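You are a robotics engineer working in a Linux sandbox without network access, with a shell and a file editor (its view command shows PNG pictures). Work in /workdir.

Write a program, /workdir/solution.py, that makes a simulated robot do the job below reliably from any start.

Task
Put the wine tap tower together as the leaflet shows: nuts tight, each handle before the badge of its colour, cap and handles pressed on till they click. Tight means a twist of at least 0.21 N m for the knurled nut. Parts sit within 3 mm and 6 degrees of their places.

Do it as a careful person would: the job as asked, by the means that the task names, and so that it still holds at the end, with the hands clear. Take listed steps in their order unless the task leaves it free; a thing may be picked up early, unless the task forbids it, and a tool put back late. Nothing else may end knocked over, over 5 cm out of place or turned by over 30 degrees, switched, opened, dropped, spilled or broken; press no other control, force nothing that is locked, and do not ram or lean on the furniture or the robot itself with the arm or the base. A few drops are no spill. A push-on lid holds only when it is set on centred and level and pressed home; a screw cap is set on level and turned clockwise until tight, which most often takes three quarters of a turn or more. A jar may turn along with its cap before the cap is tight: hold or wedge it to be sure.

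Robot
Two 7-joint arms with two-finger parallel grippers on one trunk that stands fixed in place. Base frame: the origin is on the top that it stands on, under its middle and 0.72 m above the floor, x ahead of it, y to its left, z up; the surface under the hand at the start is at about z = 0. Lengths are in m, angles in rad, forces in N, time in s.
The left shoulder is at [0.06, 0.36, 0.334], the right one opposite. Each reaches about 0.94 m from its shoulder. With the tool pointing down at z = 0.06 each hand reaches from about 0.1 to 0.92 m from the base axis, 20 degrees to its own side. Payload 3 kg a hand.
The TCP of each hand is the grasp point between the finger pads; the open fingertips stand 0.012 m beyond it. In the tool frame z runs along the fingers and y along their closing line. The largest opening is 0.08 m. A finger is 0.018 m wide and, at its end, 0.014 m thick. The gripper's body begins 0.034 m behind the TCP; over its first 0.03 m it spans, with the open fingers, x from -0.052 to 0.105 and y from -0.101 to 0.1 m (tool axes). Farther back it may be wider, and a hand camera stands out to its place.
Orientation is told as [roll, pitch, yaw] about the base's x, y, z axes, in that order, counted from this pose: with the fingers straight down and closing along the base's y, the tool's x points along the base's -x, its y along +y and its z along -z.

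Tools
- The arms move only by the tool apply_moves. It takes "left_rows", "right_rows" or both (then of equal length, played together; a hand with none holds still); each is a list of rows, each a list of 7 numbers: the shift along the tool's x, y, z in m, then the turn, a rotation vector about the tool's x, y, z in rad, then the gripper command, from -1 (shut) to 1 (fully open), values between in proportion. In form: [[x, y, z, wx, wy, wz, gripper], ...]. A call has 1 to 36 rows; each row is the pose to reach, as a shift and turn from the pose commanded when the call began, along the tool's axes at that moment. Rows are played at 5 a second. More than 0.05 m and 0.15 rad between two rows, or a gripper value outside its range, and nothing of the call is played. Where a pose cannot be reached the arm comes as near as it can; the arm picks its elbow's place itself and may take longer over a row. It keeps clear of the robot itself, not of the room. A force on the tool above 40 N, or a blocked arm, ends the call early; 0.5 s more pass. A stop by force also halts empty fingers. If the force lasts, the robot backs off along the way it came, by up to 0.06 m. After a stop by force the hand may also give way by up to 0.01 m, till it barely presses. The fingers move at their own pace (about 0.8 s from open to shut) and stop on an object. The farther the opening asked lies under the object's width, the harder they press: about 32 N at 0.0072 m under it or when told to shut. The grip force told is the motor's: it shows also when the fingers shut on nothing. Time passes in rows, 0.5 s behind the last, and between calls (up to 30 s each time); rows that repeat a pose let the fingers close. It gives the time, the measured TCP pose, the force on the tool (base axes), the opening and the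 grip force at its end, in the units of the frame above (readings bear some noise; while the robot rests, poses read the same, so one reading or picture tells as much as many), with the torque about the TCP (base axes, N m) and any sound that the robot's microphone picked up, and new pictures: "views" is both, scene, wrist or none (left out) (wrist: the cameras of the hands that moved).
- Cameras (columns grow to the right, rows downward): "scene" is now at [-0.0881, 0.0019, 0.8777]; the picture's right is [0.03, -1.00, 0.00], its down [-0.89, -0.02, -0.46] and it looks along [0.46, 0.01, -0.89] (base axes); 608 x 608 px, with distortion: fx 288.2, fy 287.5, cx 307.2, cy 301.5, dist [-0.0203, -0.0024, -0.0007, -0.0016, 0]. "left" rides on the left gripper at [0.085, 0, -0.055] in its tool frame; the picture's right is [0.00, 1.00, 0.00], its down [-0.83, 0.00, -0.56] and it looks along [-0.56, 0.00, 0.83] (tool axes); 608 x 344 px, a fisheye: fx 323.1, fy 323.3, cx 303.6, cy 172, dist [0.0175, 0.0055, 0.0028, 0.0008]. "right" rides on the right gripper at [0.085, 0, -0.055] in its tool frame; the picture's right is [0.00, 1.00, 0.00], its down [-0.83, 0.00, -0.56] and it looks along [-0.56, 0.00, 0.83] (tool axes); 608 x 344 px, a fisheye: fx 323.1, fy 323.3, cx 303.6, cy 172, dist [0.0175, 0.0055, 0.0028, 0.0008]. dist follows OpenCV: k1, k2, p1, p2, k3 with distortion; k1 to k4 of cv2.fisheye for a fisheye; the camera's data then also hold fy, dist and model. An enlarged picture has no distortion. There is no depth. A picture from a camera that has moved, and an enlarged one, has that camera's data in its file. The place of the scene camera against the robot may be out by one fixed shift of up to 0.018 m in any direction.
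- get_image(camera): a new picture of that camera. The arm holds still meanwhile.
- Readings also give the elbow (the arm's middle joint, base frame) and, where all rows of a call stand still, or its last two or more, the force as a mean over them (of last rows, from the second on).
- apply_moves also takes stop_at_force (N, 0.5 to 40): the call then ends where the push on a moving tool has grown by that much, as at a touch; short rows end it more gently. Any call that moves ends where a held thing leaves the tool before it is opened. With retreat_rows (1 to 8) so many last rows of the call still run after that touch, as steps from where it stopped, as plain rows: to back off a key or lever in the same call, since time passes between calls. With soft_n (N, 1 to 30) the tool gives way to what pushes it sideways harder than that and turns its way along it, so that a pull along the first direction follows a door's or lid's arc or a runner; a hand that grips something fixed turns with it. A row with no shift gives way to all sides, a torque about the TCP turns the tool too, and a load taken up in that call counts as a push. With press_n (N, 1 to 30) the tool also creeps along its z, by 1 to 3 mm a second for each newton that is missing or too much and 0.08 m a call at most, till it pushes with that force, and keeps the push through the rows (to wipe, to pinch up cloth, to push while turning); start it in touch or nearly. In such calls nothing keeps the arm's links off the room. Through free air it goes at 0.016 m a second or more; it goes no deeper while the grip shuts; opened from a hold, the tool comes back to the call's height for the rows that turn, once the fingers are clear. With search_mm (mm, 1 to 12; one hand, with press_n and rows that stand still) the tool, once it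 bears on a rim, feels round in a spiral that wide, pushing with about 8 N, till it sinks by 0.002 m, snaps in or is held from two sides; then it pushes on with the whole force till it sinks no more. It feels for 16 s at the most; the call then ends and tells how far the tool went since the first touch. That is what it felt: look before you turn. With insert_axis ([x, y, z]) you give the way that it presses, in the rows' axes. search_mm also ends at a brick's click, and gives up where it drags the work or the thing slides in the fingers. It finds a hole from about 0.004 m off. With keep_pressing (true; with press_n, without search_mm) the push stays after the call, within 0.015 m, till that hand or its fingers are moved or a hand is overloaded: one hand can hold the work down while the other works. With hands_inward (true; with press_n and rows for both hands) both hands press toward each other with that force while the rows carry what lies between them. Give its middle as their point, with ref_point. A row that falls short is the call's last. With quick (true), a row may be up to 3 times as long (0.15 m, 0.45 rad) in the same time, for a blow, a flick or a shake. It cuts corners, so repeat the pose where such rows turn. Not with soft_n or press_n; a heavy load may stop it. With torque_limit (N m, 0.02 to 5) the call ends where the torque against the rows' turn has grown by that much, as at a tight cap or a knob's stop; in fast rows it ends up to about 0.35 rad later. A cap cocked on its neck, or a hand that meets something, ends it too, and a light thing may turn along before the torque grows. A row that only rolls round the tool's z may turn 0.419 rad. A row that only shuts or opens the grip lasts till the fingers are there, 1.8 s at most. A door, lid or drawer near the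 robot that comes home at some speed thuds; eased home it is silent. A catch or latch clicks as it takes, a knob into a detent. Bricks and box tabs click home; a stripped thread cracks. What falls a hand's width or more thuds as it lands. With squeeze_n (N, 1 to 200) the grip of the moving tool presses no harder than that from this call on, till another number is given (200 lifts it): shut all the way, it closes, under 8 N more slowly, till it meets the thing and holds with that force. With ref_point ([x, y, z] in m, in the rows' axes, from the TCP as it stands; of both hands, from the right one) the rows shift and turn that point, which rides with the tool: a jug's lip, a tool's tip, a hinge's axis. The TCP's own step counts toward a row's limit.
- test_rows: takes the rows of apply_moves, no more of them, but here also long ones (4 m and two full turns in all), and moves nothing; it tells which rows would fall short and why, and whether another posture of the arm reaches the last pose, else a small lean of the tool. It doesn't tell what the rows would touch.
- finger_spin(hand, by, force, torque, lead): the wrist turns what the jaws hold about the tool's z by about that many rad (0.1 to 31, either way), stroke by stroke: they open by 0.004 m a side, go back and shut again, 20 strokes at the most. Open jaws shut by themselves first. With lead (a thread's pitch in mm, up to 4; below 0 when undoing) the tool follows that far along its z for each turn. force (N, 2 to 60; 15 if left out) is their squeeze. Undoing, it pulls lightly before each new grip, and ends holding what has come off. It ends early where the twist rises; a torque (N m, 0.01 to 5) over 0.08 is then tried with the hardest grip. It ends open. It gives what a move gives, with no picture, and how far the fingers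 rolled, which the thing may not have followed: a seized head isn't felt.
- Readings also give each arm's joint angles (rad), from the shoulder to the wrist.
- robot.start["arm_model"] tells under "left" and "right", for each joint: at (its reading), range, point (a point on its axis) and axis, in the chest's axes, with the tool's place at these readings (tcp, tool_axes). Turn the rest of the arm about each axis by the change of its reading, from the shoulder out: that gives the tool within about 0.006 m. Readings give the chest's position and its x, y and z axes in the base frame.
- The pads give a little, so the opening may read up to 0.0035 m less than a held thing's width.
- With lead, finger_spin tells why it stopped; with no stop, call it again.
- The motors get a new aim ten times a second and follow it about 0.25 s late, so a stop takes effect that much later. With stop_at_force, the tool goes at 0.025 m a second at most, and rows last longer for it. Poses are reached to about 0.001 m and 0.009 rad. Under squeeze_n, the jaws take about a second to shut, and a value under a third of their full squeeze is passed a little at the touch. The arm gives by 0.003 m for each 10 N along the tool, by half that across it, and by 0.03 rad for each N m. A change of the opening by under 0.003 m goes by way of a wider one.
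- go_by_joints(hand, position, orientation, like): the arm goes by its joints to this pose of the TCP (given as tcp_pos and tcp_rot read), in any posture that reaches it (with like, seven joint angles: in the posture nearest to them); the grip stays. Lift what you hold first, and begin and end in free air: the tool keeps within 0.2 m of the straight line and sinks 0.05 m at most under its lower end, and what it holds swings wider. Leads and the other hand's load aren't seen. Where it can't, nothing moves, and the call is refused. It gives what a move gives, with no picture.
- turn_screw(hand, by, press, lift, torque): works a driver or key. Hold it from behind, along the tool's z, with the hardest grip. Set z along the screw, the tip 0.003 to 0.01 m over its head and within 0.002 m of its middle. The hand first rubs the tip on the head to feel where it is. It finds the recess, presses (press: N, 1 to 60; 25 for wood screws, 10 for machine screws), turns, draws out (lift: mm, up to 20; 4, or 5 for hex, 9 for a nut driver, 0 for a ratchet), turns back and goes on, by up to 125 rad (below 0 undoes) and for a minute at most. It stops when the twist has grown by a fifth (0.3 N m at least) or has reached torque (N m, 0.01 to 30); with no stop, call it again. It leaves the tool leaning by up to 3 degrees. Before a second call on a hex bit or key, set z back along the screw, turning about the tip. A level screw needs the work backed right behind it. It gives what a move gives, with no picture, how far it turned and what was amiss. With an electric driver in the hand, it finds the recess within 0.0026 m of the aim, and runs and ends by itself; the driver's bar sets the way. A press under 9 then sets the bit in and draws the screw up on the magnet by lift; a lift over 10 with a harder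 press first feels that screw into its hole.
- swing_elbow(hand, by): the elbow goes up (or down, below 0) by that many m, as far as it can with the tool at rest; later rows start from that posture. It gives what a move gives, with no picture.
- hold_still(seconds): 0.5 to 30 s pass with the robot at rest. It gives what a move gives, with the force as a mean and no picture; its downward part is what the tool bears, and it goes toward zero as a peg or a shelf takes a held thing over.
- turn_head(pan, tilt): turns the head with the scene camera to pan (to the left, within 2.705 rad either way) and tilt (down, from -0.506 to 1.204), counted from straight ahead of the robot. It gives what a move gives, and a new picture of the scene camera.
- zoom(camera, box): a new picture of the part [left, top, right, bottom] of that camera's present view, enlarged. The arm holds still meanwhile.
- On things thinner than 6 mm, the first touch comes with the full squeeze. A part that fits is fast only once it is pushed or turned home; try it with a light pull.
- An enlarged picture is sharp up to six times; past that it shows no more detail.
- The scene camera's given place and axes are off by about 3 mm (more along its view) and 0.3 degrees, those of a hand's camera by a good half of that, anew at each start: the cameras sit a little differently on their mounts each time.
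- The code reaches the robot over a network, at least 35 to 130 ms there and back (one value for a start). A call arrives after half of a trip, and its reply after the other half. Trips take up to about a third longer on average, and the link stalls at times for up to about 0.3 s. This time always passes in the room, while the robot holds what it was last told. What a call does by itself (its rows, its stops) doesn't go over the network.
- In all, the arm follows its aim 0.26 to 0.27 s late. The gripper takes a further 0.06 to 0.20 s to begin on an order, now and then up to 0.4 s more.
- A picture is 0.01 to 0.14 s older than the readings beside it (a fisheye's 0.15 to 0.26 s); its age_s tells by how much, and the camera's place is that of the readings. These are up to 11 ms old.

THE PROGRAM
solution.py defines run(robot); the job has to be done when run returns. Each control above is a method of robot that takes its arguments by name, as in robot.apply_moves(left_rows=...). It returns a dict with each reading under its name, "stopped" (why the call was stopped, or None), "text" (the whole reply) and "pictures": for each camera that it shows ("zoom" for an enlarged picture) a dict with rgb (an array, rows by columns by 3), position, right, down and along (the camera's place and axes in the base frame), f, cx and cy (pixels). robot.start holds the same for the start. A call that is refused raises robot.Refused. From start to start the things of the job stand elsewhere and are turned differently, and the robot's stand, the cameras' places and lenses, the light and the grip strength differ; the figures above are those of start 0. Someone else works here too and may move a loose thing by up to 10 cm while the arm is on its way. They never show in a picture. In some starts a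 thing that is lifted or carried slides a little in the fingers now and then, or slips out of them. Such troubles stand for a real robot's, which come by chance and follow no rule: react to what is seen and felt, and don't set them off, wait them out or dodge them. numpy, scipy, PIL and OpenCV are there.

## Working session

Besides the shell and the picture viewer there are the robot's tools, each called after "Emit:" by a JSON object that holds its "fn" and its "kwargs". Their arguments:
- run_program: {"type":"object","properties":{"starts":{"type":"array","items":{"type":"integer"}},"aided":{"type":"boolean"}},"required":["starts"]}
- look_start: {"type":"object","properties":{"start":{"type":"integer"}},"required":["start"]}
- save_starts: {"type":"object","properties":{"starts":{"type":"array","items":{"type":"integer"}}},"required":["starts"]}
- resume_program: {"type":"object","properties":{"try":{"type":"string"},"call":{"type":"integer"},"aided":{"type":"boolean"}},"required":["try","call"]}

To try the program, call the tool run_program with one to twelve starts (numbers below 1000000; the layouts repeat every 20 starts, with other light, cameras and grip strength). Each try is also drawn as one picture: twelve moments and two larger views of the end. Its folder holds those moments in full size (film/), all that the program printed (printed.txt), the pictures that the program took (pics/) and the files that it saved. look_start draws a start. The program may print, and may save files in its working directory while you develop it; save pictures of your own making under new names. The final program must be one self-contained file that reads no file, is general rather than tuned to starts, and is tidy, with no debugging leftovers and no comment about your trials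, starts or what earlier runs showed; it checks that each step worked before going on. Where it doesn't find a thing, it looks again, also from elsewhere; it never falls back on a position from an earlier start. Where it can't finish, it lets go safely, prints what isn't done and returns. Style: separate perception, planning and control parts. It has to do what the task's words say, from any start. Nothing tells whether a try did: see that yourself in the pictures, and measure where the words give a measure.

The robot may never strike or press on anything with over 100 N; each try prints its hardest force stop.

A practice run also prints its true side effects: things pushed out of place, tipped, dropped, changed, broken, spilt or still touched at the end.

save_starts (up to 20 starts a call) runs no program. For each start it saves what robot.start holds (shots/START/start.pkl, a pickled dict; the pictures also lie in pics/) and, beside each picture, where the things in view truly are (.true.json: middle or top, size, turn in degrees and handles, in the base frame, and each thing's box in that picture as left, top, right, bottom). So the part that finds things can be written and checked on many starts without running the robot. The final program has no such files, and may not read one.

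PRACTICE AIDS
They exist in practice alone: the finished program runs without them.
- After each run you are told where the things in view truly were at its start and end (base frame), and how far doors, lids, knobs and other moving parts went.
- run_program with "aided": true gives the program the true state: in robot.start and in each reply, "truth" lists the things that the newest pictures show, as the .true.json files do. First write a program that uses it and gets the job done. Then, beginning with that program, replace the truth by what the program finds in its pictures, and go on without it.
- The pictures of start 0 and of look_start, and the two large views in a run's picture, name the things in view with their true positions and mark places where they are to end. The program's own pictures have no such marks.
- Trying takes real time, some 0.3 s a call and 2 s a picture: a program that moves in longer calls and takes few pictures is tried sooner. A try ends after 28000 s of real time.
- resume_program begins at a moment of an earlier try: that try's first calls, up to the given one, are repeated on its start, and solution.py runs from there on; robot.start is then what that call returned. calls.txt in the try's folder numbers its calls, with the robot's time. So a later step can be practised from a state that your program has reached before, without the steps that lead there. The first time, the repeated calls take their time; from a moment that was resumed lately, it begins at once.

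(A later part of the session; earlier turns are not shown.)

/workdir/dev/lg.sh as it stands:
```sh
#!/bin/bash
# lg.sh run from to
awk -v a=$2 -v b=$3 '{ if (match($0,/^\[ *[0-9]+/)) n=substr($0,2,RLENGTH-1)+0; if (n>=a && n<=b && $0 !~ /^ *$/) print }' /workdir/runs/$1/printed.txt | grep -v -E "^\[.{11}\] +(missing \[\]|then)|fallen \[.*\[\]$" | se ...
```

Emit:
{"fn": "run_program", "kwargs": {"starts": [100,101,102,103,104,105,106,107,108,109,110,111], "aided": false}}

```text
start 100: the program ran to its end; ended at 1265 s after 849 calls; force stops 0; side effects: none; picture: runs/037_start100/film.png
truly, at the start (base frame, m): brass lever middle [0.344, 0.448, 0.038], turned -90.0 degrees; nylon washer middle [0.281, 0.437, 0.012], turned -94.0 degrees; brass lever middle [0.344, 0.396, 0.038], turned -90.0 degrees; nylon washer middle [0.284, 0.399, 0.012], turned -91.0 degrees; brass lever middle [0.344, 0.344, 0.038], turned -90.0 degrees; nylon washer middle [0.302, 0.331, 0.012], turned -107.0 degrees; brass lever middle [0.344, 0.292, 0.038], turned -90.0 degrees; nylon washer middle [0.264, 0.292, 0.02], turned -90.0 degrees; knurled nut middle [0.266, -0.184, 0.019], turned -88.0 degrees; green handle middle [0.324, -0.296, 0.048], turned -90.0 degrees; knurled nut middle [0.272, -0.242, 0.019], turned -94.0 degrees; yellow handle middle [0.324, -0.192, 0.048], turned -90.0 degrees; knurled nut middle [0.26, -0.293, 0.019], turned -84.0 degrees; pink handle middle [0.324, -0.348, 0.048], turned -90.0 degrees; knurled nut middle [0.272, -0.347, 0.019], turned -85.0 degrees; red handle middle [0.324, -0.244, 0.048], turned -90.0 degrees
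truly, at the end (base frame, m): brass lever middle [0.334, 0.006, 0.212], turned -62.0 degrees; nylon washer middle [0.334, -0.082, 0.208], turned -145.0 degrees; brass lever middle [0.334, 0.094, 0.212], turned -91.0 degrees; nylon washer middle [0.334, 0.006, 0.208], turned 1.0 degrees; brass lever middle [0.334, 0.182, 0.212], turned -90.0 degrees; nylon washer middle [0.334, 0.094, 0.208], turned -109.0 degrees; brass lever middle [0.334, -0.082, 0.212], turned -90.0 degrees; nylon washer middle [0.334, 0.181, 0.208], turned -55.0 degrees; knurled nut middle [0.334, 0.182, 0.206], turned -39.0 degrees; green handle middle [0.334, 0.182, 0.261], turned -90.0 degrees; knurled nut middle [0.334, 0.094, 0.206], turned 21.0 degrees; yellow handle middle [0.334, 0.094, 0.261], turned -90.0 degrees; knurled nut middle [0.334, 0.006, 0.206], turned -96.0 degrees; pink handle middle [0.334, 0.006, 0.261], turned -90.0 degrees; knurled nut middle [0.334, -0.082, 0.206], turned -10.0 degrees; red handle middle [0.334, -0.082, 0.261], turned -89.0 degrees

start 101: the program ran to its end; ended at 1305 s after 854 calls; force stops 0; side effects: none; picture: runs/037_start101/film.png
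truly, at the start (base frame, m): brass lever middle [0.344, 0.448, 0.038], turned -90.0 degrees; nylon washer middle [0.284, 0.447, 0.012], turned -85.0 degrees; brass lever middle [0.344, 0.396, 0.038], turned -90.0 degrees; nylon washer middle [0.301, 0.337, 0.012], turned -108.0 degrees; brass lever middle [0.344, 0.344, 0.038], turned -90.0 degrees; nylon washer middle [0.306, 0.297, 0.012], turned -76.0 degrees; brass lever middle [0.344, 0.292, 0.038], turned -90.0 degrees; nylon washer middle [0.264, 0.292, 0.02], turned -90.0 degrees; knurled nut middle [0.233, -0.186, 0.019], turned -89.0 degrees; green handle middle [0.324, -0.296, 0.048], turned -90.0 degrees; knurled nut middle [0.262, -0.241, 0.019], turned -92.0 degrees; yellow handle middle [0.324, -0.192, 0.048], turned -90.0 degrees; knurled nut middle [0.249, -0.296, 0.019], turned -85.0 degrees; pink handle middle [0.324, -0.348, 0.048], turned -90.0 degrees; knurled nut middle [0.259, -0.352, 0.019], turned -64.0 degrees; red handle middle [0.324, -0.244, 0.048], turned -90.0 degrees
truly, at the end (base frame, m): brass lever middle [0.334, 0.007, 0.212], turned -91.0 degrees; nylon washer middle [0.334, 0.094, 0.208], turned -154.0 degrees; brass lever middle [0.334, 0.094, 0.212], turned -90.0 degrees; nylon washer middle [0.334, 0.006, 0.208], turned -39.0 degrees; brass lever middle [0.334, 0.182, 0.212], turned -91.0 degrees; nylon washer middle [0.334, -0.083, 0.208], turned -157.0 degrees; brass lever middle [0.334, -0.083, 0.212], turned -90.0 degrees; nylon washer middle [0.334, 0.183, 0.208], turned -55.0 degrees; knurled nut middle [0.334, 0.182, 0.206], turned -100.0 degrees; green handle middle [0.334, 0.182, 0.261], turned -89.0 degrees; knurled nut middle [0.334, 0.094, 0.206],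 turned -102.0 degrees; yellow handle middle [0.334, 0.094, 0.261], turned -148.0 degrees; knurled nut middle [0.334, 0.006, 0.206], turned -94.0 degrees; pink handle middle [0.334, 0.007, 0.261], turned -90.0 degrees; knurled nut middle [0.334, -0.082, 0.206], turned -96.0 degrees; red handle middle [0.334, -0.083, 0.261], turned -90.0 degrees

start 102: the program ran to its end; ended at 1511 s after 991 calls; force stops 0; side effects: none; picture: runs/037_start102/film.png
truly, at the start (base frame, m): brass lever middle [0.344, 0.448, 0.038], turned -90.0 degrees; nylon washer middle [0.3, 0.391, 0.012], turned -89.0 degrees; brass lever middle [0.344, 0.396, 0.038], turned -90.0 degrees; nylon washer middle [0.264, 0.396, 0.02], turned -90.0 degrees; brass lever middle [0.344, 0.344, 0.038], turned -90.0 degrees; nylon washer middle [0.304, 0.333, 0.012], turned -52.0 degrees; brass lever middle [0.344, 0.292, 0.038], turned -90.0 degrees; nylon washer middle [0.264, 0.292, 0.02], turned -90.0 degrees; knurled nut middle [0.244, -0.192, 0.019], turned -90.0 degrees; green handle middle [0.324, -0.296, 0.048], turned -90.0 degrees; knurled nut middle [0.24, -0.246, 0.019], turned -92.0 degrees; yellow handle middle [0.324, -0.192, 0.048], turned -90.0 degrees; knurled nut middle [0.244, -0.299, 0.019], turned -85.0 degrees; pink handle middle [0.324, -0.348, 0.048], turned -90.0 degrees; knurled nut middle [0.24, -0.356, 0.019], turned -87.0 degrees; red handle middle [0.324, -0.244, 0.048], turned -90.0 degrees
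truly, at the end (base frame, m): brass lever middle [0.333, 0.006, 0.212], turned -87.0 degrees; nylon washer middle [0.334, 0.094, 0.208], turned -117.0 degrees; brass lever middle [0.334, 0.094, 0.212], turned -88.0 degrees; nylon washer middle [0.334, 0.181, 0.208], turned -113.0 degrees; brass lever middle [0.334, 0.182, 0.212], turned -92.0 degrees; nylon washer middle [0.333, 0.006, 0.208], turned -55.0 degrees; brass lever middle [0.334, -0.081, 0.212], turned 139.0 degrees; nylon washer middle [0.334, -0.082, 0.208], turned 144.0 degrees; knurled nut middle [0.334, 0.182, 0.206], turned -91.0 degrees; green handle middle [0.334, 0.182, 0.261], turned -90.0 degrees; knurled nut middle [0.334, 0.094, 0.206], turned -107.0 degrees; yellow handle middle [0.334, 0.094, 0.261], turned -148.0 degrees; knurled nut middle [0.334, -0.082, 0.206], turned -85.0 degrees; pink handle middle [0.333, 0.006, 0.261], turned -90.0 degrees; knurled nut middle [0.334, 0.006, 0.206], turned -174.0 degrees; red handle middle [0.334, -0.081, 0.261], turned -90.0 degrees

start 103: the program ran to its end; ended at 1229 s after 816 calls; force stops 0; side effects: none; picture: runs/037_start103/film.png
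truly, at the start (base frame, m): brass lever middle [0.344, 0.448, 0.038], turned -90.0 degrees; nylon washer middle [0.302, 0.39, 0.012], turned -100.0 degrees; brass lever middle [0.344, 0.396, 0.038], turned -90.0 degrees; nylon washer middle [0.264, 0.396, 0.02], turned -90.0 degrees; brass lever middle [0.344, 0.344, 0.038], turned -90.0 degrees; nylon washer middle [0.302, 0.334, 0.012], turned -96.0 degrees; brass lever middle [0.344, 0.292, 0.038], turned -90.0 degrees; nylon washer middle [0.264, 0.292, 0.02], turned -90.0 degrees; knurled nut middle [0.263, -0.187, 0.019], turned -95.0 degrees; green handle middle [0.324, -0.296, 0.048], turned -90.0 degrees; knurled nut middle [0.256, -0.243, 0.019], turned -90.0 degrees; yellow handle middle [0.324, -0.192, 0.048], turned -90.0 degrees; knurled nut middle [0.244, -0.296, 0.019], turned -90.0 degrees; pink handle middle [0.324, -0.348, 0.048], turned -90.0 degrees; knurled nut middle [0.26, -0.35, 0.019], turned -79.0 degrees; red handle middle [0.324, -0.244, 0.048], turned -90.0 degrees
truly, at the end (base frame, m): brass lever middle [0.334, 0.007, 0.212], turned -90.0 degrees; nylon washer middle [0.333, 0.094, 0.208], turned -169.0 degrees; brass lever middle [0.333, 0.094, 0.212], turned -89.0 degrees; nylon washer middle [0.334, 0.182, 0.208], turned -113.0 degrees; brass lever middle [0.334, 0.183, 0.212], turned -90.0 degrees; nylon washer middle [0.334, 0.007, 0.208], turned -177.0 degrees; brass lever middle [0.334, -0.082, 0.212], turned -90.0 degrees; nylon washer middle [0.335, -0.082, 0.208], turned -170.0 degrees; knurled nut middle [0.334, 0.094, 0.206], turned -107.0 degrees; green handle middle [0.334, 0.183, 0.261], turned -90.0 degrees; knurled nut middle [0.334, 0.182, 0.206], turned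 -88.0 degrees; yellow handle middle [0.333, 0.094, 0.261], turned -147.0 degrees; knurled nut middle [0.334, 0.006, 0.206], turned -101.0 degrees; pink handle middle [0.334, 0.007, 0.261], turned -91.0 degrees; knurled nut middle [0.334, -0.082, 0.206], turned -112.0 degrees; red handle middle [0.335, -0.082, 0.261], turned -90.0 degrees

start 104: the program ran to its end; ended at 1952 s after 1018 calls; force stops 0; side effects: none; picture: runs/037_start104/film.png
truly, at the start (base frame, m): brass lever middle [0.344, 0.448, 0.038], turned -90.0 degrees; nylon washer middle [0.301, 0.404, 0.012], turned -80.0 degrees; brass lever middle [0.344, 0.396, 0.038], turned -90.0 degrees; nylon washer middle [0.264, 0.396, 0.02], turned -90.0 degrees; brass lever middle [0.344, 0.344, 0.038], turned -90.0 degrees; nylon washer middle [0.297, 0.355, 0.012], turned -83.0 degrees; brass lever middle [0.344, 0.292, 0.038], turned -90.0 degrees; nylon washer middle [0.298, 0.306, 0.012], turned -85.0 degrees; knurled nut middle [0.265, -0.19, 0.019], turned -83.0 degrees; green handle middle [0.324, -0.296, 0.048], turned -90.0 degrees; knurled nut middle [0.246, -0.244, 0.019], turned -87.0 degrees; yellow handle middle [0.324, -0.192, 0.048], turned -90.0 degrees; knurled nut middle [0.244, -0.296, 0.019], turned -90.0 degrees; pink handle middle [0.324, -0.348, 0.048], turned -90.0 degrees; knurled nut middle [0.235, -0.358, 0.019], turned -89.0 degrees; red handle middle [0.324, -0.244, 0.048], turned -90.0 degrees
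truly, at the end (base frame, m): brass lever middle [0.334, 0.006, 0.212], turned -90.0 degrees; nylon washer middle [0.334, 0.005, 0.208], turned -6.0 degrees; brass lever middle [0.334, 0.094, 0.212], turned -105.0 degrees; nylon washer middle [0.334, 0.182, 0.208], turned -111.0 degrees; brass lever middle [0.334, 0.182, 0.212], turned -90.0 degrees; nylon washer middle [0.334, 0.094, 0.208], turned -152.0 degrees; brass lever middle [0.334, -0.082, 0.212], turned -94.0 degrees; nylon washer middle [0.334, -0.082, 0.208], turned -97.0 degrees; knurled nut middle [0.334, 0.182, 0.206], turned -37.0 degrees; green handle middle [0.324, -0.296, 0.048], turned -90.0 degrees; knurled nut middle [0.334, 0.094, 0.206], turned -97.0 degrees; yellow handle middle [0.539, -0.281, 0.04], turned -124.0 degrees; knurled nut middle [0.334, 0.006, 0.206], turned -102.0 degrees; pink handle middle [0.324, -0.348, 0.048], turned -90.0 degrees; knurled nut middle [0.267, -0.446, 0.016], turned 100.0 degrees; red handle middle [0.324, -0.244, 0.048], turned -90.0 degrees

start 105: the program ran to its end; ended at 1312 s after 901 calls; force stops 0; side effects: none; picture: runs/037_start105/film.png
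truly, at the start (base frame, m): brass lever middle [0.344, 0.448, 0.038], turned -90.0 degrees; nylon washer middle [0.307, 0.436, 0.012], turned -120.0 degrees; brass lever middle [0.344, 0.396, 0.038], turned -90.0 degrees; nylon washer middle [0.307, 0.337, 0.012], turned -97.0 degrees; brass lever middle [0.344, 0.344, 0.038], turned -90.0 degrees; nylon washer middle [0.266, 0.329, 0.016], turned -87.0 degrees; brass lever middle [0.344, 0.292, 0.038], turned -90.0 degrees; nylon washer middle [0.264, 0.292, 0.02], turned -90.0 degrees; knurled nut middle [0.257, -0.196, 0.019], turned -89.0 degrees; green handle middle [0.324, -0.296, 0.048], turned -90.0 degrees; knurled nut middle [0.244, -0.244, 0.019], turned -90.0 degrees; yellow handle middle [0.324, -0.192, 0.048], turned -90.0 degrees; knurled nut middle [0.249, -0.297, 0.019], turned -94.0 degrees; pink handle middle [0.324, -0.348, 0.048], turned -90.0 degrees; knurled nut middle [0.257, -0.358, 0.019], turned -84.0 degrees; red handle middle [0.324, -0.244, 0.048], turned -90.0 degrees
truly, at the end (base frame, m): brass lever middle [0.334, 0.006, 0.212], turned -91.0 degrees; nylon washer middle [0.334, 0.006, 0.208], turned -132.0 degrees; brass lever middle [0.334, 0.094, 0.212], turned -101.0 degrees; nylon washer middle [0.334, 0.094, 0.208], turned -87.0 degrees; brass lever middle [0.334, 0.182, 0.212], turned -90.0 degrees; nylon washer middle [0.334, -0.082, 0.208], turned -137.0 degrees; brass lever middle [0.334, -0.082, 0.212], turned -90.0 degrees; nylon washer middle [0.334, 0.182, 0.208], turned -59.0 degrees; knurled nut middle [0.334, 0.094, 0.206], turned -98.0 degrees; green handle middle [0.334, 0.182, 0.261], turned -89.0 degrees; knurled nut middle [0.334, 0.182, 0.206],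 turned -100.0 degrees; yellow handle middle [0.334, 0.094, 0.261], turned -158.0 degrees; knurled nut middle [0.334, 0.006, 0.206], turned -109.0 degrees; pink handle middle [0.334, 0.006, 0.261], turned -90.0 degrees; knurled nut middle [0.334, -0.082, 0.206], turned -128.0 degrees; red handle middle [0.334, -0.082, 0.261], turned -90.0 degrees

start 106: the program ran to its end; ended at 1364 s after 950 calls; force stops 0; side effects: none; picture: runs/037_start106/film.png
truly, at the start (base frame, m): brass lever middle [0.344, 0.448, 0.038], turned -90.0 degrees; nylon washer middle [0.292, 0.433, 0.012], turned -83.0 degrees; brass lever middle [0.344, 0.396, 0.038], turned -90.0 degrees; nylon washer middle [0.304, 0.39, 0.012], turned -97.0 degrees; brass lever middle [0.344, 0.344, 0.038], turned -90.0 degrees; nylon washer middle [0.293, 0.345, 0.012], turned -89.0 degrees; brass lever middle [0.344, 0.292, 0.038], turned -90.0 degrees; nylon washer middle [0.294, 0.305, 0.012], turned -94.0 degrees; knurled nut middle [0.257, -0.197, 0.019], turned -92.0 degrees; green handle middle [0.324, -0.296, 0.048], turned -90.0 degrees; knurled nut middle [0.266, -0.246, 0.019], turned -91.0 degrees; yellow handle middle [0.324, -0.192, 0.048], turned -90.0 degrees; knurled nut middle [0.25, -0.295, 0.019], turned -87.0 degrees; pink handle middle [0.324, -0.348, 0.048], turned -90.0 degrees; knurled nut middle [0.251, -0.351, 0.019], turned -105.0 degrees; red handle middle [0.324, -0.244, 0.048], turned -90.0 degrees
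truly, at the end (base frame, m): brass lever middle [0.334, 0.006, 0.212], turned -88.0 degrees; nylon washer middle [0.334, 0.006, 0.208], turned -16.0 degrees; brass lever middle [0.334, 0.094, 0.212], turned -102.0 degrees; nylon washer middle [0.334, 0.094, 0.208], turned -168.0 degrees; brass lever middle [0.334, 0.182, 0.212], turned -87.0 degrees; nylon washer middle [0.334, 0.182, 0.208], turned -89.0 degrees; brass lever middle [0.334, -0.082, 0.212], turned -89.0 degrees; nylon washer middle [0.334, -0.082, 0.208], turned -105.0 degrees; knurled nut middle [0.334, 0.182, 0.206], turned -102.0 degrees; green handle middle [0.334, 0.182, 0.261], turned -90.0 degrees; knurled nut middle [0.334, 0.006, 0.206], turned -113.0 degrees; yellow handle middle [0.334, 0.094, 0.261], turned -90.0 degrees; knurled nut middle [0.334, -0.082, 0.206], turned -5.0 degrees; pink handle middle [0.334, 0.006, 0.261], turned -90.0 degrees; knurled nut middle [0.334, 0.094, 0.206], turned -148.0 degrees; red handle middle [0.334, -0.082, 0.261], turned -90.0 degrees

start 107: the program ran to its end; ended at 1262 s after 820 calls; force stops 0; side effects: none; picture: runs/037_start107/film.png
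truly, at the start (base frame, m): brass lever middle [0.344, 0.448, 0.038], turned -90.0 degrees; nylon washer middle [0.276, 0.432, 0.012], turned -91.0 degrees; brass lever middle [0.344, 0.396, 0.038], turned -90.0 degrees; nylon washer middle [0.302, 0.359, 0.012], turned -101.0 degrees; brass lever middle [0.344, 0.344, 0.038], turned -90.0 degrees; nylon washer middle [0.264, 0.344, 0.02], turned -90.0 degrees; brass lever middle [0.344, 0.292, 0.038], turned -90.0 degrees; nylon washer middle [0.307, 0.31, 0.012], turned -69.0 degrees; knurled nut middle [0.266, -0.181, 0.019], turned -93.0 degrees; green handle middle [0.324, -0.296, 0.048], turned -90.0 degrees; knurled nut middle [0.237, -0.237, 0.019], turned -88.0 degrees; yellow handle middle [0.324, -0.192, 0.048], turned -90.0 degrees; knurled nut middle [0.242, -0.292, 0.019], turned -99.0 degrees; pink handle middle [0.324, -0.348, 0.048], turned -90.0 degrees; knurled nut middle [0.26, -0.347, 0.019], turned -92.0 degrees; red handle middle [0.324, -0.244, 0.048], turned -90.0 degrees
truly, at the end (base frame, m): brass lever middle [0.334, 0.006, 0.212], turned -85.0 degrees; nylon washer middle [0.334, -0.083, 0.208], turned -127.0 degrees; brass lever middle [0.334, 0.095, 0.212], turned -90.0 degrees; nylon washer middle [0.334, 0.094, 0.208], turned -171.0 degrees; brass lever middle [0.333, 0.182, 0.212], turned -90.0 degrees; nylon washer middle [0.334, 0.182, 0.208], turned -159.0 degrees; brass lever middle [0.334, -0.082, 0.212], turned -90.0 degrees; nylon washer middle [0.334, 0.006, 0.208], turned -81.0 degrees; knurled nut middle [0.334, 0.094, 0.206], turned -103.0 degrees; green handle middle [0.333, 0.182, 0.261], turned -90.0 degrees; knurled nut middle [0.334, 0.182, 0.206], turned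 -108.0 degrees; yellow handle middle [0.334, 0.095, 0.261], turned -158.0 degrees; knurled nut middle [0.334, 0.006, 0.206], turned -110.0 degrees; pink handle middle [0.334, 0.006, 0.261], turned -90.0 degrees; knurled nut middle [0.334, -0.082, 0.206], turned -127.0 degrees; red handle middle [0.334, -0.082, 0.261], turned -90.0 degrees

start 108: the program ran to its end; ended at 1223 s after 849 calls; force stops 0; side effects: none; picture: runs/037_start108/film.png
truly, at the start (base frame, m): brass lever middle [0.344, 0.448, 0.038], turned -90.0 degrees; nylon washer middle [0.304, 0.438, 0.012], turned -88.0 degrees; brass lever middle [0.344, 0.396, 0.038], turned -90.0 degrees; nylon washer middle [0.3, 0.393, 0.012], turned -99.0 degrees; brass lever middle [0.344, 0.344, 0.038], turned -90.0 degrees; nylon washer middle [0.28, 0.339, 0.012], turned -88.0 degrees; brass lever middle [0.344, 0.292, 0.038], turned -90.0 degrees; nylon washer middle [0.264, 0.292, 0.02], turned -90.0 degrees; knurled nut middle [0.237, -0.181, 0.019], turned -94.0 degrees; green handle middle [0.324, -0.296, 0.048], turned -90.0 degrees; knurled nut middle [0.252, -0.243, 0.019], turned -96.0 degrees; yellow handle middle [0.324, -0.192, 0.048], turned -90.0 degrees; knurled nut middle [0.237, -0.295, 0.019], turned -88.0 degrees; pink handle middle [0.324, -0.348, 0.048], turned -90.0 degrees; knurled nut middle [0.248, -0.351, 0.019], turned -90.0 degrees; red handle middle [0.324, -0.244, 0.048], turned -90.0 degrees
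truly, at the end (base frame, m): brass lever middle [0.333, 0.006, 0.212], turned -88.0 degrees; nylon washer middle [0.334, 0.094, 0.208], turned -90.0 degrees; brass lever middle [0.334, 0.094, 0.212], turned -90.0 degrees; nylon washer middle [0.334, 0.006, 0.208], turned -32.0 degrees; brass lever middle [0.334, 0.182, 0.212], turned -90.0 degrees; nylon washer middle [0.334, -0.082, 0.208], turned -134.0 degrees; brass lever middle [0.334, -0.082, 0.212], turned -90.0 degrees; nylon washer middle [0.334, 0.183, 0.208], turned -55.0 degrees; knurled nut middle [0.334, 0.182, 0.206], turned -103.0 degrees; green handle middle [0.334, 0.182, 0.261], turned -90.0 degrees; knurled nut middle [0.334, 0.094, 0.206], turned -114.0 degrees; yellow handle middle [0.334, 0.094, 0.261], turned -159.0 degrees; knurled nut middle [0.334, 0.006, 0.206], turned -100.0 degrees; pink handle middle [0.333, 0.006, 0.261], turned -90.0 degrees; knurled nut middle [0.334, -0.082, 0.206], turned -119.0 degrees; red handle middle [0.334, -0.082, 0.261], turned -89.0 degrees

start 109: the program ran to its end; ended at 1336 s after 949 calls; force stops 0; side effects: none; picture: runs/037_start109/film.png
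truly, at the start (base frame, m): brass lever middle [0.344, 0.448, 0.038], turned -90.0 degrees; nylon washer middle [0.309, 0.422, 0.012], turned -94.0 degrees; brass lever middle [0.344, 0.396, 0.038], turned -90.0 degrees; nylon washer middle [0.301, 0.315, 0.012], turned -81.0 degrees; brass lever middle [0.344, 0.344, 0.038], turned -90.0 degrees; nylon washer middle [0.303, 0.355, 0.012], turned -91.0 degrees; brass lever middle [0.344, 0.292, 0.038], turned -90.0 degrees; nylon washer middle [0.264, 0.292, 0.02], turned -90.0 degrees; knurled nut middle [0.252, -0.187, 0.019], turned -85.0 degrees; green handle middle [0.324, -0.296, 0.048], turned -90.0 degrees; knurled nut middle [0.249, -0.243, 0.019], turned -87.0 degrees; yellow handle middle [0.324, -0.192, 0.048], turned -90.0 degrees; knurled nut middle [0.239, -0.294, 0.019], turned -84.0 degrees; pink handle middle [0.324, -0.348, 0.048], turned -90.0 degrees; knurled nut middle [0.241, -0.354, 0.019], turned -87.0 degrees; red handle middle [0.324, -0.244, 0.048], turned -90.0 degrees
truly, at the end (base frame, m): brass lever middle [0.334, 0.006, 0.212], turned -89.0 degrees; nylon washer middle [0.334, 0.093, 0.208], turned -93.0 degrees; brass lever middle [0.334, 0.093, 0.212], turned -84.0 degrees; nylon washer middle [0.334, 0.007, 0.208], turned -47.0 degrees; brass lever middle [0.333, 0.182, 0.212], turned -79.0 degrees; nylon washer middle [0.334, -0.082, 0.208], turned -150.0 degrees; brass lever middle [0.334, -0.082, 0.212], turned -90.0 degrees; nylon washer middle [0.333, 0.182, 0.208], turned -56.0 degrees; knurled nut middle [0.334, 0.182, 0.206], turned -94.0 degrees; green handle middle [0.333, 0.182, 0.261], turned -90.0 degrees; knurled nut middle [0.334, 0.094, 0.206], turned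 -119.0 degrees; yellow handle middle [0.334, 0.093, 0.261], turned -159.0 degrees; knurled nut middle [0.334, 0.006, 0.206], turned -70.0 degrees; pink handle middle [0.334, 0.006, 0.261], turned -89.0 degrees; knurled nut middle [0.334, -0.082, 0.206], turned -122.0 degrees; red handle middle [0.334, -0.082, 0.261], turned -90.0 degrees

start 110: the program ran to its end; ended at 1257 s after 901 calls; force stops 0; side effects: none; picture: runs/037_start110/film.png
truly, at the start (base frame, m): brass lever middle [0.344, 0.448, 0.038], turned -90.0 degrees; nylon washer middle [0.309, 0.44, 0.012], turned -103.0 degrees; brass lever middle [0.344, 0.396, 0.038], turned -90.0 degrees; nylon washer middle [0.299, 0.391, 0.012], turned -95.0 degrees; brass lever middle [0.344, 0.344, 0.038], turned -90.0 degrees; nylon washer middle [0.308, 0.336, 0.012], turned -109.0 degrees; brass lever middle [0.344, 0.292, 0.038], turned -90.0 degrees; nylon washer middle [0.264, 0.31, 0.012], turned -89.0 degrees; knurled nut middle [0.253, -0.19, 0.019], turned -109.0 degrees; green handle middle [0.324, -0.296, 0.048], turned -90.0 degrees; knurled nut middle [0.245, -0.248, 0.019], turned -88.0 degrees; yellow handle middle [0.324, -0.192, 0.048], turned -90.0 degrees; knurled nut middle [0.236, -0.297, 0.019], turned -86.0 degrees; pink handle middle [0.324, -0.348, 0.048], turned -90.0 degrees; knurled nut middle [0.252, -0.353, 0.019], turned -97.0 degrees; red handle middle [0.324, -0.244, 0.048], turned -90.0 degrees
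truly, at the end (base frame, m): brass lever middle [0.334, 0.006, 0.212], turned -87.0 degrees; nylon washer middle [0.334, 0.093, 0.208], turned -161.0 degrees; brass lever middle [0.334, 0.094, 0.212], turned -88.0 degrees; nylon washer middle [0.335, 0.006, 0.208], turned -94.0 degrees; brass lever middle [0.335, 0.182, 0.212], turned -89.0 degrees; nylon washer middle [0.335, 0.182, 0.208], turned -108.0 degrees; brass lever middle [0.334, -0.082, 0.212], turned -90.0 degrees; nylon washer middle [0.334, -0.082, 0.208], turned -106.0 degrees; knurled nut middle [0.334, 0.182, 0.206], turned -117.0 degrees; green handle middle [0.335, 0.182, 0.261], turned -90.0 degrees; knurled nut middle [0.334, 0.094, 0.206], turned -135.0 degrees; yellow handle middle [0.334, 0.094, 0.261], turned -148.0 degrees; knurled nut middle [0.334, 0.006, 0.206], turned -112.0 degrees; pink handle middle [0.334, 0.006, 0.261], turned -90.0 degrees; knurled nut middle [0.334, -0.082, 0.206], turned -110.0 degrees; red handle middle [0.334, -0.082, 0.261], turned -90.0 degrees

start 111: the program ran to its end; ended at 1222 s after 821 calls; force stops 0; side effects: none; picture: runs/037_start111/film.png
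truly, at the start (base frame, m): brass lever middle [0.344, 0.448, 0.038], turned -90.0 degrees; nylon washer middle [0.264, 0.448, 0.02], turned -90.0 degrees; brass lever middle [0.344, 0.396, 0.038], turned -90.0 degrees; nylon washer middle [0.282, 0.384, 0.012], turned -82.0 degrees; brass lever middle [0.344, 0.344, 0.038], turned -90.0 degrees; nylon washer middle [0.264, 0.344, 0.02], turned -90.0 degrees; brass lever middle [0.344, 0.292, 0.038], turned -90.0 degrees; nylon washer middle [0.302, 0.336, 0.012], turned -87.0 degrees; knurled nut middle [0.26, -0.191, 0.019], turned -101.0 degrees; green handle middle [0.324, -0.296, 0.048], turned -90.0 degrees; knurled nut middle [0.244, -0.244, 0.019], turned -90.0 degrees; yellow handle middle [0.324, -0.192, 0.048], turned -90.0 degrees; knurled nut middle [0.271, -0.293, 0.019], turned -86.0 degrees; pink handle middle [0.324, -0.348, 0.048], turned -90.0 degrees; knurled nut middle [0.252, -0.348, 0.019], turned -87.0 degrees; red handle middle [0.324, -0.244, 0.048], turned -90.0 degrees
truly, at the end (base frame, m): brass lever middle [0.334, 0.006, 0.212], turned -98.0 degrees; nylon washer middle [0.334, 0.006, 0.208], turned 13.0 degrees; brass lever middle [0.334, 0.094, 0.212], turned -102.0 degrees; nylon washer middle [0.334, -0.082, 0.208], turned -129.0 degrees; brass lever middle [0.334, 0.182, 0.212], turned -89.0 degrees; nylon washer middle [0.334, 0.182, 0.208], turned -162.0 degrees; brass lever middle [0.334, -0.082, 0.212], turned -91.0 degrees; nylon washer middle [0.334, 0.093, 0.208], turned -156.0 degrees; knurled nut middle [0.334, 0.094, 0.206], turned -112.0 degrees; green handle middle [0.334, 0.182, 0.261], turned -90.0 degrees; knurled nut middle [0.334, 0.182, 0.206], turned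 -113.0 degrees; yellow handle middle [0.334, 0.094, 0.261], turned -147.0 degrees; knurled nut middle [0.334, -0.082, 0.206], turned -141.0 degrees; pink handle middle [0.334, 0.006, 0.261], turned -90.0 degrees; knurled nut middle [0.334, 0.006, 0.206], turned -122.0 degrees; red handle middle [0.334, -0.082, 0.261], turned -90.0 degrees
```

```bash
cd /workdir && cat > dev/res2.sh <<'E'
#!/bin/bash
for d in /workdir/runs/$1_start*; do echo -n "== ${d##*start}: done $(grep -c '^done' $d/printed.txt); "; grep -E "^  [a-z]|^stopped|END cpu|Error|> stopped|barred" $d/printed.txt | sed -E 's/^\[ *([0-9]+) +[0-9.]+\]/\1/; s/ +> stopped.*left the tool.*/ SLIP/; s/barred.*/barred/' | cut -c1-90 | tr '\n' ';' | sed -E 's/ +/ /g; s/the //g'; echo; done
E
bash dev/res2.sh 037 | cut -c1-900
```

```text
== 100: done 17; 164 barred;848 END cpu 89;
== 101: done 17; 161 barred; washer is no longer where it was;526 barred;529 barred;532 barred; left arm cannot come down to nut;850 END cpu 112;
== 102: done 17; 88 SLIP; cap slipped out of fingers;362 SLIP; lever slipped out of fingers;387 SLIP; lever slipped out of fingers;642 barred;645 barred;648 barred; left arm cannot come down to nut;988 END cpu 106;
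== 103: done 17; 508 barred;511 barred;514 barred; left arm cannot come down to nut;813 END cpu 91;
== 104: done 12; 573 barred;576 barred;579 barred; left arm cannot come down to nut; nut slipped out of fingers; nut is moved to a free place first; nut lies otherwise than it seemed to; nut is moved to a free place first; nut is no longer where it was; yellow handle is moved to a free place first; nut is moved to a free place first; nut is no longer where it was; nut is moved to a free place first; nut is no longer where it was; nut is moved to a free place first; nut is no longer where it was; nut is moved to a free place first; nut is no longer where it was; nut is moved to a free place first; nut is no longer where it was;stopped: nut could not be put on;1015 END cpu 1075;
== 105: done 17; 157 barred; washer is no longer where it was;578 barred;581 barred;584 barred; left arm cannot come down to nut;897 END cpu 95;
== 106: done 17; 459 barred;462 barred;465 barred; left arm cannot come down to nut; left hand did not get through; left arm cannot come down to nut;947 END cpu 103;
== 107: done 17; 415 barred;418 barred;421 barred; left arm cannot come down to nut;817 END cpu 102;
== 108: done 17; 151 barred;519 barred;522 barred;524 barred; left arm cannot come down to nut;845 END cpu 89;
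== 109: done 17; 161 barred;480 barred;572 barred;575 barred;577 barred; left arm cannot come down to nut;944 END cpu 89;
== 110: done 17;  washer is no longer where it was;901 END cpu 92;
== 111: done 17; 821 END cpu 87;
```

View /workdir/runs/037_start104/film.png

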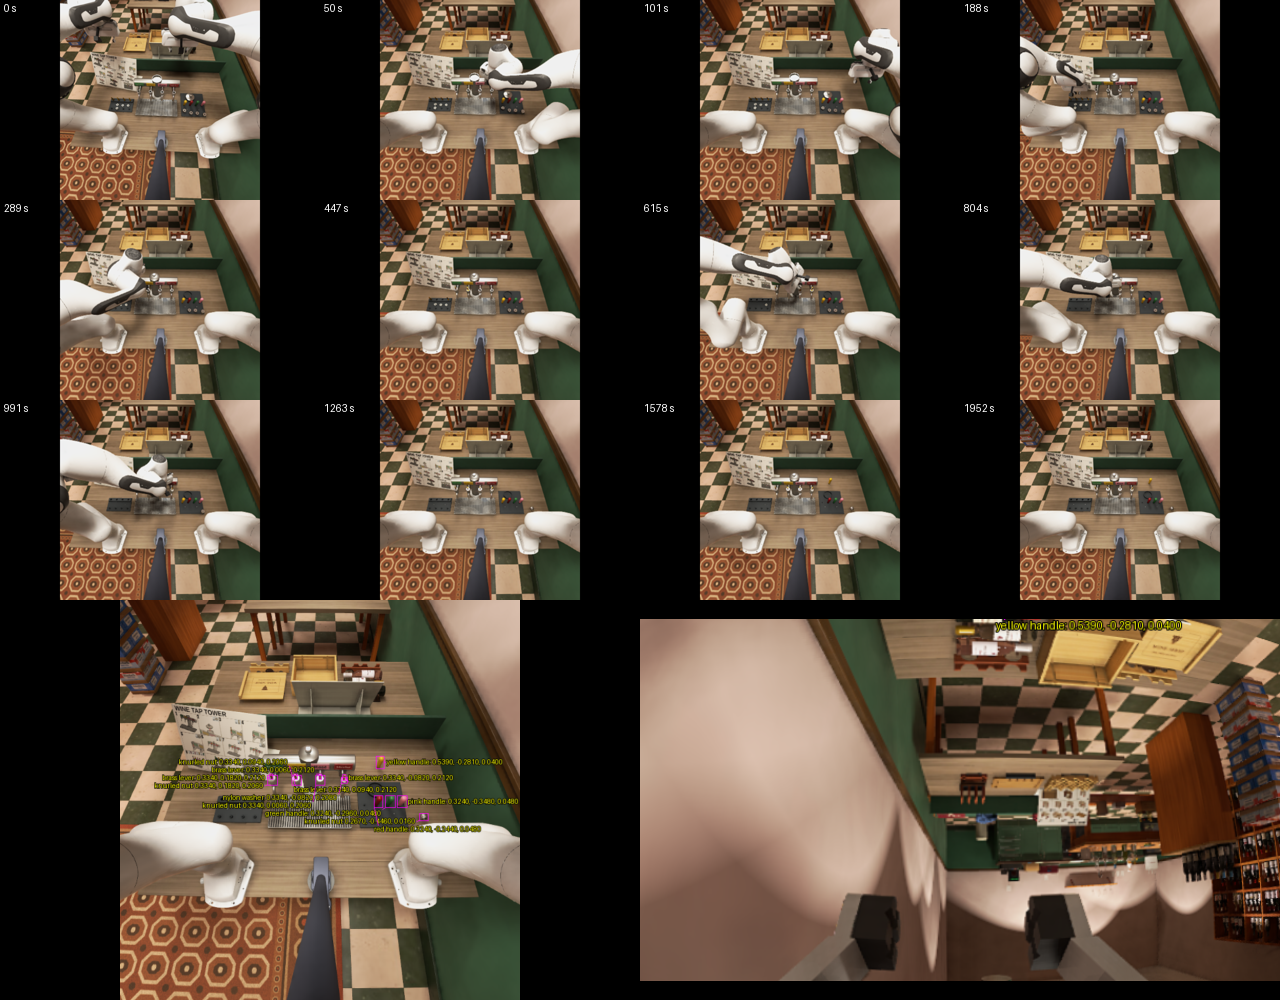

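```bash
cd /workdir && n=$(grep -B3 -m1 "nut slipped" runs/037_start104/printed.txt | head -1 | sed -E 's/^\[ *([0-9]+).*/\1/'); bash dev/lg.sh 037_start104 $n 1020 190 | grep -v -E "reach_any|missing|choose Seat nut None" | head -70
```

```text
cut: invalid byte/character position ‘nut’
Try 'cut --help' for more information.
```

```bash
cd /workdir && bash dev/lg.sh 037_start103 500 525 230 | head -12; bash dev/lg.sh 037_start100 160 166 230 | head -4; grep -B8 "did not get through" runs/037_start106/printed.txt | cut -c1-220
```

```text
501 mounted nut [333.8 93.5 206.3] tilt 0.2 sc 0.67 d [-0.0 -0.0 0.3]
done: the nut of tap 2
504 choose Seat nut left [ 0.243 -0.296  0.031  0.     0.1  ] st 0.021 lean 0.10 skew 0.00 cr 0.0 above cost 1.94 0.9s
508 barred left [ 0.243 -0.296  0.067  0.     0.1  ] [ 0.65  0.97  0.76  1.6  -0.68  0.9   1.64] from [ 0.279 -0.296  0.067  0.002  0.101] [ 0.61  1.02  0.78  1.54 -0.7   0.95  1.59]
511 barred left [ 0.243 -0.296  0.067  0.     0.1  ] [ 0.75  0.9   0.63  1.61 -0.53  0.85  1.56] from [ 0.278 -0.295  0.067  0.002  0.101] [ 0.73  0.92  0.61  1.56 -0.51  0.87  1.5 ]
514 barred left [ 0.243 -0.296  0.067  0.     0.1  ] [ 0.85  0.85  0.51  1.62 -0.39  0.81  1.49] from [ 0.278 -0.296  0.068  0.002  0.101] [ 0.83  0.88  0.49  1.56 -0.37  0.84  1.43]
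514 reach_any left False 3 0.1s [ 0.243 -0.296  0.067  0.     0.1  ]
  the left arm cannot come down to the nut
519 choose Seat nut left [ 0.243 -0.296  0.031 -0.4   -0.1  ] st 0.021 lean -0.10 skew 0.00 cr 0.0 above cost 2.02 1.3s
164 barred left [0.264 0.293 0.25  0.4   0.599] [-0.66 -0.8   0.74  2.81  0.58  1.66 -0.01] from [0.264 0.293 0.068 0.4   0.599] [-1.44  0.22  1.46  2.95  0.06  0.71  0.42]
[ 692 1008.1]    > left hand out of reach, approached as far as the arm can: row 2 (row 2: the arm would meet the robot's body; short by 0.009 m and 0.0 rad)
[ 692 1008.1]    miss left [2.3, 0.4, 21.6] [-0.001 -0.001] goal [ 0.248 -0.295  0.031 -0.2   -0.2  ] rows 3 T 1.1 [ 0.81  0.88  0.58  1.67 -0.92  0.79  1.69]
[ 693 1009.1]    > left hand out of reach, approached as far as the arm can: row 2 (row 2: the arm would meet the robot's body; short by 0.01 m and 0.0 rad)
[ 693 1009.1]    miss left [1.2, 1.2, 10.5] [ 0.001 -0.001] goal [ 0.248 -0.295  0.031 -0.2   -0.2  ] rows 2 T 1.0 [ 0.82  0.9   0.56  1.66 -0.93  0.78  1.7 ]
[ 694 1009.9]    > left hand out of reach, approached as far as the arm can: row 1 (row 1: the arm would meet the robot's body; short by 0.007 m and 0.0 rad)
[ 694 1009.9]    miss left [1.4, 1.3, -25.4] [ 0.001 -0.001] goal [ 0.248 -0.295  0.067 -0.2   -0.2  ] rows 3 T 0.8 [ 0.82  0.9   0.56  1.66 -0.93  0.78  1.7 ]
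[ 695 1010.7]    > left hand out of reach, approached as far as the arm can: row 1 (row 1: the arm would meet the robot's body; short by 0.006 m and 0.0 rad)
[ 695 1010.7]    miss left [1.4, 1.4, -23.1] [ 0.001 -0.001] goal [ 0.248 -0.295  0.067 -0.2   -0.2  ] rows 3 T 0.8 [ 0.82  0.9   0.57  1.67 -0.93  0.78  1.7 ]
  the left hand did not get through
```

```bash
cd /workdir && bash dev/lg.sh 037_start104 600 1020 190 | grep -v -E "reach_any|missing|choose Seat nut None|roll|mounted" | sed -n '/done: the nut of tap 3/,$p' | head -56; ls runs/037_start104 | grep -E "^d0[6-8].*(surveyF|again)" | tr '\n' ' '
```

```text
done: the nut of tap 3
697 choose Seat nut left [ 0.236 -0.358  0.031  0.6    0.3  ] st 0.021 lean 0.30 skew 0.00 cr 0.0 above cost 2.10 0.6s
705 again nut [235.6 -357.1 18.6] tilt 0.0 sc 0.81 moved [0.5 0.8 0.0]
  the nut slipped out of the fingers
718 survey [([253.1 -413.1] 0.11) ([223.6 -352.0] 0.09)]
731 fallen ['nut'] 8s ['nut [269.4 -445.8 21.2] tilt 99.3 sc 0.64']
731 fallen ['nut'] 7s ['nut [267.1 -438.8 14.9] tilt 91.1 sc 0.52']
731 + nut [269.4 -445.8 21.2] tilt 99.3 sc 0.64
731 choose Siding nut right [ 0.26  -0.448  0.021  0.198  0.35 ] st 0.021 lean 2.08 skew 0.00 cr 0.0 above cost 3.68 3.2s
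  the nut is moved to a free place first
738 again nut [264.7 -446.6 23.6] tilt 90.8 sc 0.49 moved [-4.7 -0.8 2.4]
  the nut lies otherwise than it seemed to
743 choose Siding nut right [ 0.257 -0.448  0.026 -3.006 -0.35 ] st 0.003 lean 1.23 skew 0.00 cr 0.0 above cost 3.23 9.8s
  the nut is moved to a free place first
751 again None moved None
  the nut is no longer where it was
757 survey [([250.2 -435.5] 0.09)]
764 fallen ['nut'] 6s ['nut [269.4 -447.9 15.1] tilt 99.2 sc 0.62']
764 survey [([264.7 -446.6] 0.17)]
770 survey [([584.5 50.6] 0.17)]
778 survey [([584.5 -199.4] 0.17)]
785 survey [([584.5 300.6] 0.17)]
786 survey [([584.6 -429.4] 0.17)]
792 survey [([584.5 530.6] 0.17)]
796 survey [([354.5 50.6] 0.17)]
802 survey [([354.5 -199.4] 0.17)]
809 fallen ['nut'] 72s ['nut [357.0 -13.3 28.3] tilt 88.0 sc 0.75' 'nut [357.4 -53.4 46.6] tilt 84.2 sc 0.74' 'nut [358.6 -92.1 28.5] tilt 82.2 sc 0.72']
809 + nut [357.4 -53.4 46.6] tilt 84.2 sc 0.74
809 choose Siding nut None 0.5s
809 choose thorough Siding nut None 2.8s
809 drag nut None 1.7s
809 drag thorough nut None 10.0s
812 survey [([226.9 -448.9] 0.11) ([357.4 -53.4] 0.08)]
824 fallen ['nut'] 5s ['nut [357.6 -82.2 42.3] tilt 78.7 sc 0.53']
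824 + nut [357.6 -82.2 42.3] tilt 78.7 sc 0.53
824 choose Siding nut None 0.4s
824 choose thorough Siding nut None 2.5s
824 drag nut None 1.5s
824 drag thorough nut None 9.3s
824 choose Siding yellow handle right [ 0.324 -0.192  0.075  0.8    0.1  ] st 0.065 lean 0.10 skew 0.00 cr 0.0 above cost 0.81 1.0s
  the yellow handle is moved to a free place first
831 again yellow handle [323.9 -192.1 49.1] tilt 0.0 sc 0.92 moved [-0.3 0.0 1.2]
840 feel True tcp [540.2 -280.6 68.1] foot [539.7 -280.8 0.7] F [-0.3 -0.6 0.2] w 0.0238
846 survey [([316.9 -202.2] 0.12) ([536.9 -288.6] 0.12)]
859 fallen ['yellow handle'] 4s ['yellow handle [539.5 -280.5 40.0] tilt 0.0 sc 0.97']
859 + yellow handle [539.5 -280.5 40.0] tilt 0.0 sc 0.99
859 choose Siding nut None 0.4s
859 choose thorough Siding nut None 2.6s
859 drag nut None 1.4s
859 drag thorough nut None 9.0s
862 survey [([357.6 -82.2] 0.08)]
868 fallen ['nut'] 5s ['nut [356.9 -85.1 40.3] tilt 88.3 sc 0.65' 'nut [359.0 -64.5 31.5] tilt 80.3 sc 0.56']
868 + nut [356.9 -85.1 40.3] tilt 88.3 sc 0.65
868 choose Siding nut None 0.4s
868 choose thorough Siding nut None 2.6s
868 drag nut None 1.4s
d0705_again.jpg d0731_surveyF4.jpg d0731_surveyF5.jpg d0738_again.jpg d0751_again.jpg d0764_surveyF6.jpg d0770_surveyF7.jpg d0778_surveyF8.jpg d0785_surveyF9.jpg d0792_surveyF10.jpg d0802_surveyF11.jpg d0809_surveyF12.jpg d0824_surveyF13.jpg d0824_surveyF14.jpg d0831_again.jpg d0859_surveyF15.jpg d0859_surveyF16.jpg d0868_surveyF17.jpg d0877_surveyF18.jpg d0886_surveyF19.jpg d0895_surveyF20.jpg 
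```

```bash
cd /workdir && python3 - <<'E'
import cv2,numpy as np
fs=['d0731_surveyF4','d0738_again','d0751_again','d0764_surveyF6','d0770_surveyF7','d0809_surveyF12']
ims=[cv2.resize(cv2.imread(f'/workdir/runs/037_start104/{f}.jpg'),(480,480)) for f in fs]
cv2.imwrite('/tmp/m.png',np.vstack([np.hstack(ims[:3]),np.hstack(ims[3:])]))
E
```

```text
(no output)
```

View /tmp/m.png

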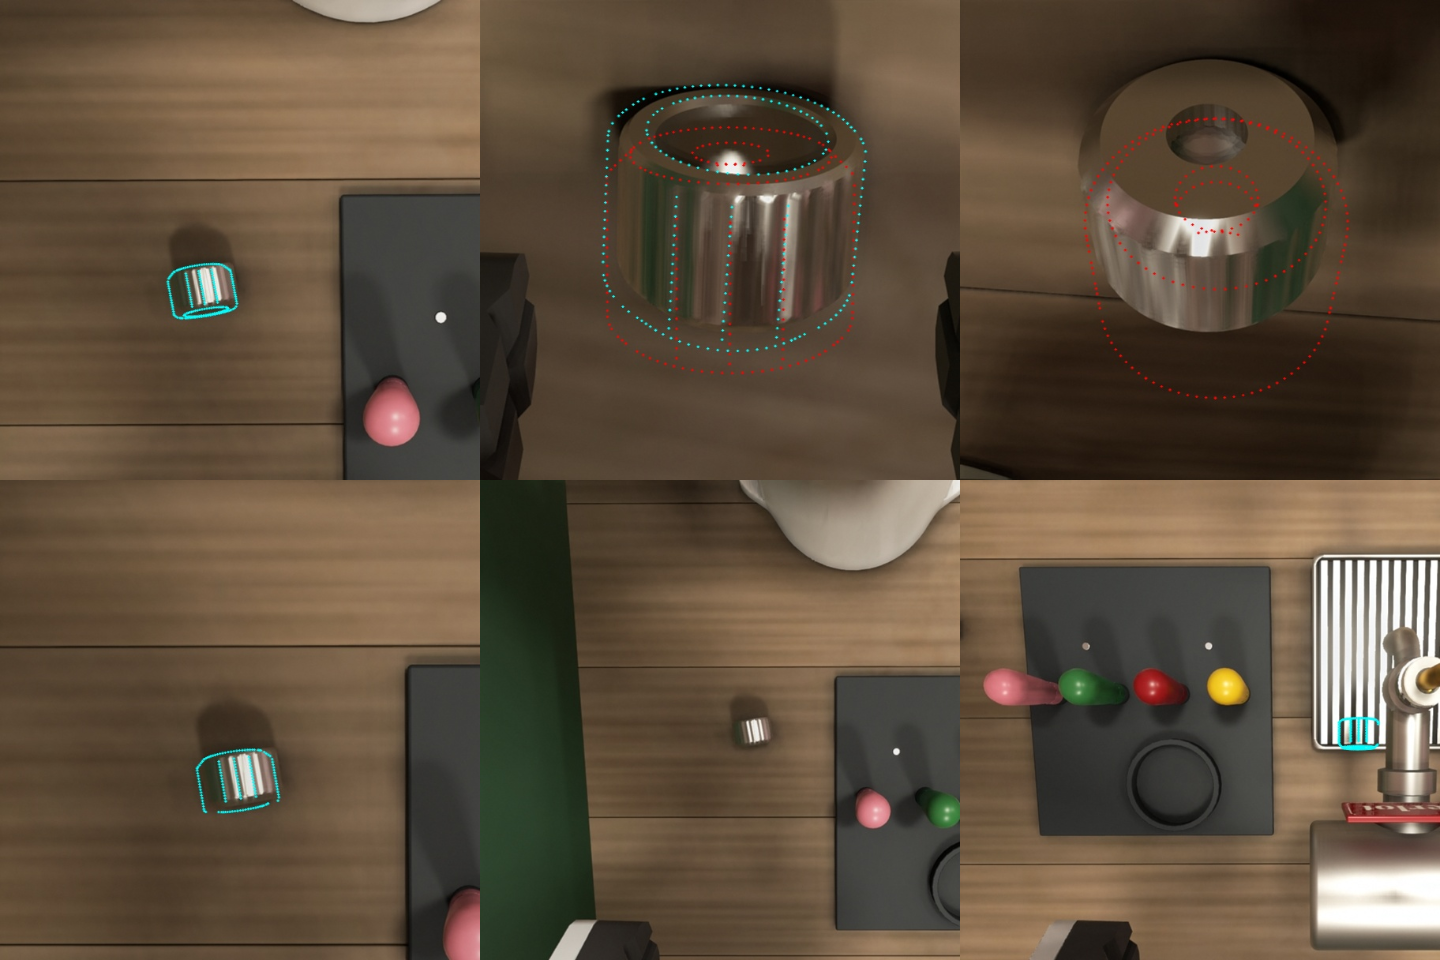

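```bash
cd /workdir && cp -r src src_037 && export OMP_NUM_THREADS=1 OPENBLAS_NUM_THREADS=1 && grep -n "floor\|sinking" src/*.py dev/hook.py | grep -v "np.floor" | cut -c1-170
```

```text
src/c_find.py:122:def sinking(body, floor):
src/c_find.py:123:    """How much too deep the body would be in what it rests on. floor: tells the height of that at a place."""
src/c_find.py:124:    return (0.0 if body.kind.long else floor(body.middle)) - body.lowest - 0.002
src/c_find.py:127:def fit_resting(starts, views, floor, shifts, step, reaches):
src/c_find.py:130:        return fit.score + (0.015 if fit.kind is WASHER else 0.04) * (abs(fit.axis[2]) > 0.995) - 40 * max(0.0, sinking(fit, floor))
src/c_find.py:132:    def above_floor(start):
src/c_find.py:133:        return shifts[shifts[:, 2] >= min(shifts[:, 2].max(), sinking(start, floor) - 0.001)]
src/c_find.py:135:    starts = [best_shift(start, views, above_floor(start), step) for start in starts]
src/c_find.py:139:    fit.score -= 40 * max(0.0, sinking(fit, floor))
src/c_find.py:143:def locate(body, views, floor, fallen):
src/c_find.py:148:    fit = fit_resting(starts, views, floor, shifts.reshape(-1, 3), 0.001, (0.002, 0.001, 0.0005))
src/c_find.py:160:def find_parts(views, kinds, floor, attitudes, traces=None):
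src/c_find.py:169:                    found.append(credible(locate(guess, [first, second], floor, fallen), views))
src/c_find.py:173:def find_again(body, view, floor):
src/c_find.py:181:        moved.sort(key=lambda start: 40 * max(0.0, sinking(start, floor)) - start.score)
src/c_find.py:182:        return max((fit_resting(poses_like(start, may_lean), [view], floor, fine, 0.0005, (0.0008, 0.0005, 0.0003, 0.0003)) for start in moved[:3]),
src/d_plan.py:97:    def floor(self, place):
src/d_plan.py:340:        floor = min(start.pose[2], end.pose[2]) - 0.035
src/d_plan.py:343:            if position[2] < floor or room < min(margin, max(near_ends, 1e-4 if self.ends[0][1] > 0.001 else near_ends)):
src/f_job.py:184:            note(find_parts(views, [kind for kind in kinds if self.world.spare(kind)], self.world.floor, as_stocked), views)
src/f_job.py:187:            note(find_parts(views, lost, self.world.floor, as_fallen, traces), views)
src/f_job.py:194:                self.world.note([part for part in find_parts(views, kinds, self.world.floor, as_perched, cKDTree(traces[:, :2]))
src/f_job.py:245:        seen = find_again(part, self.look_at(arm, part, 0.012), self.world.floor)
dev/hook.py:56:def _fp(r,dt,views,kinds,floor,att,traces=None):
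```

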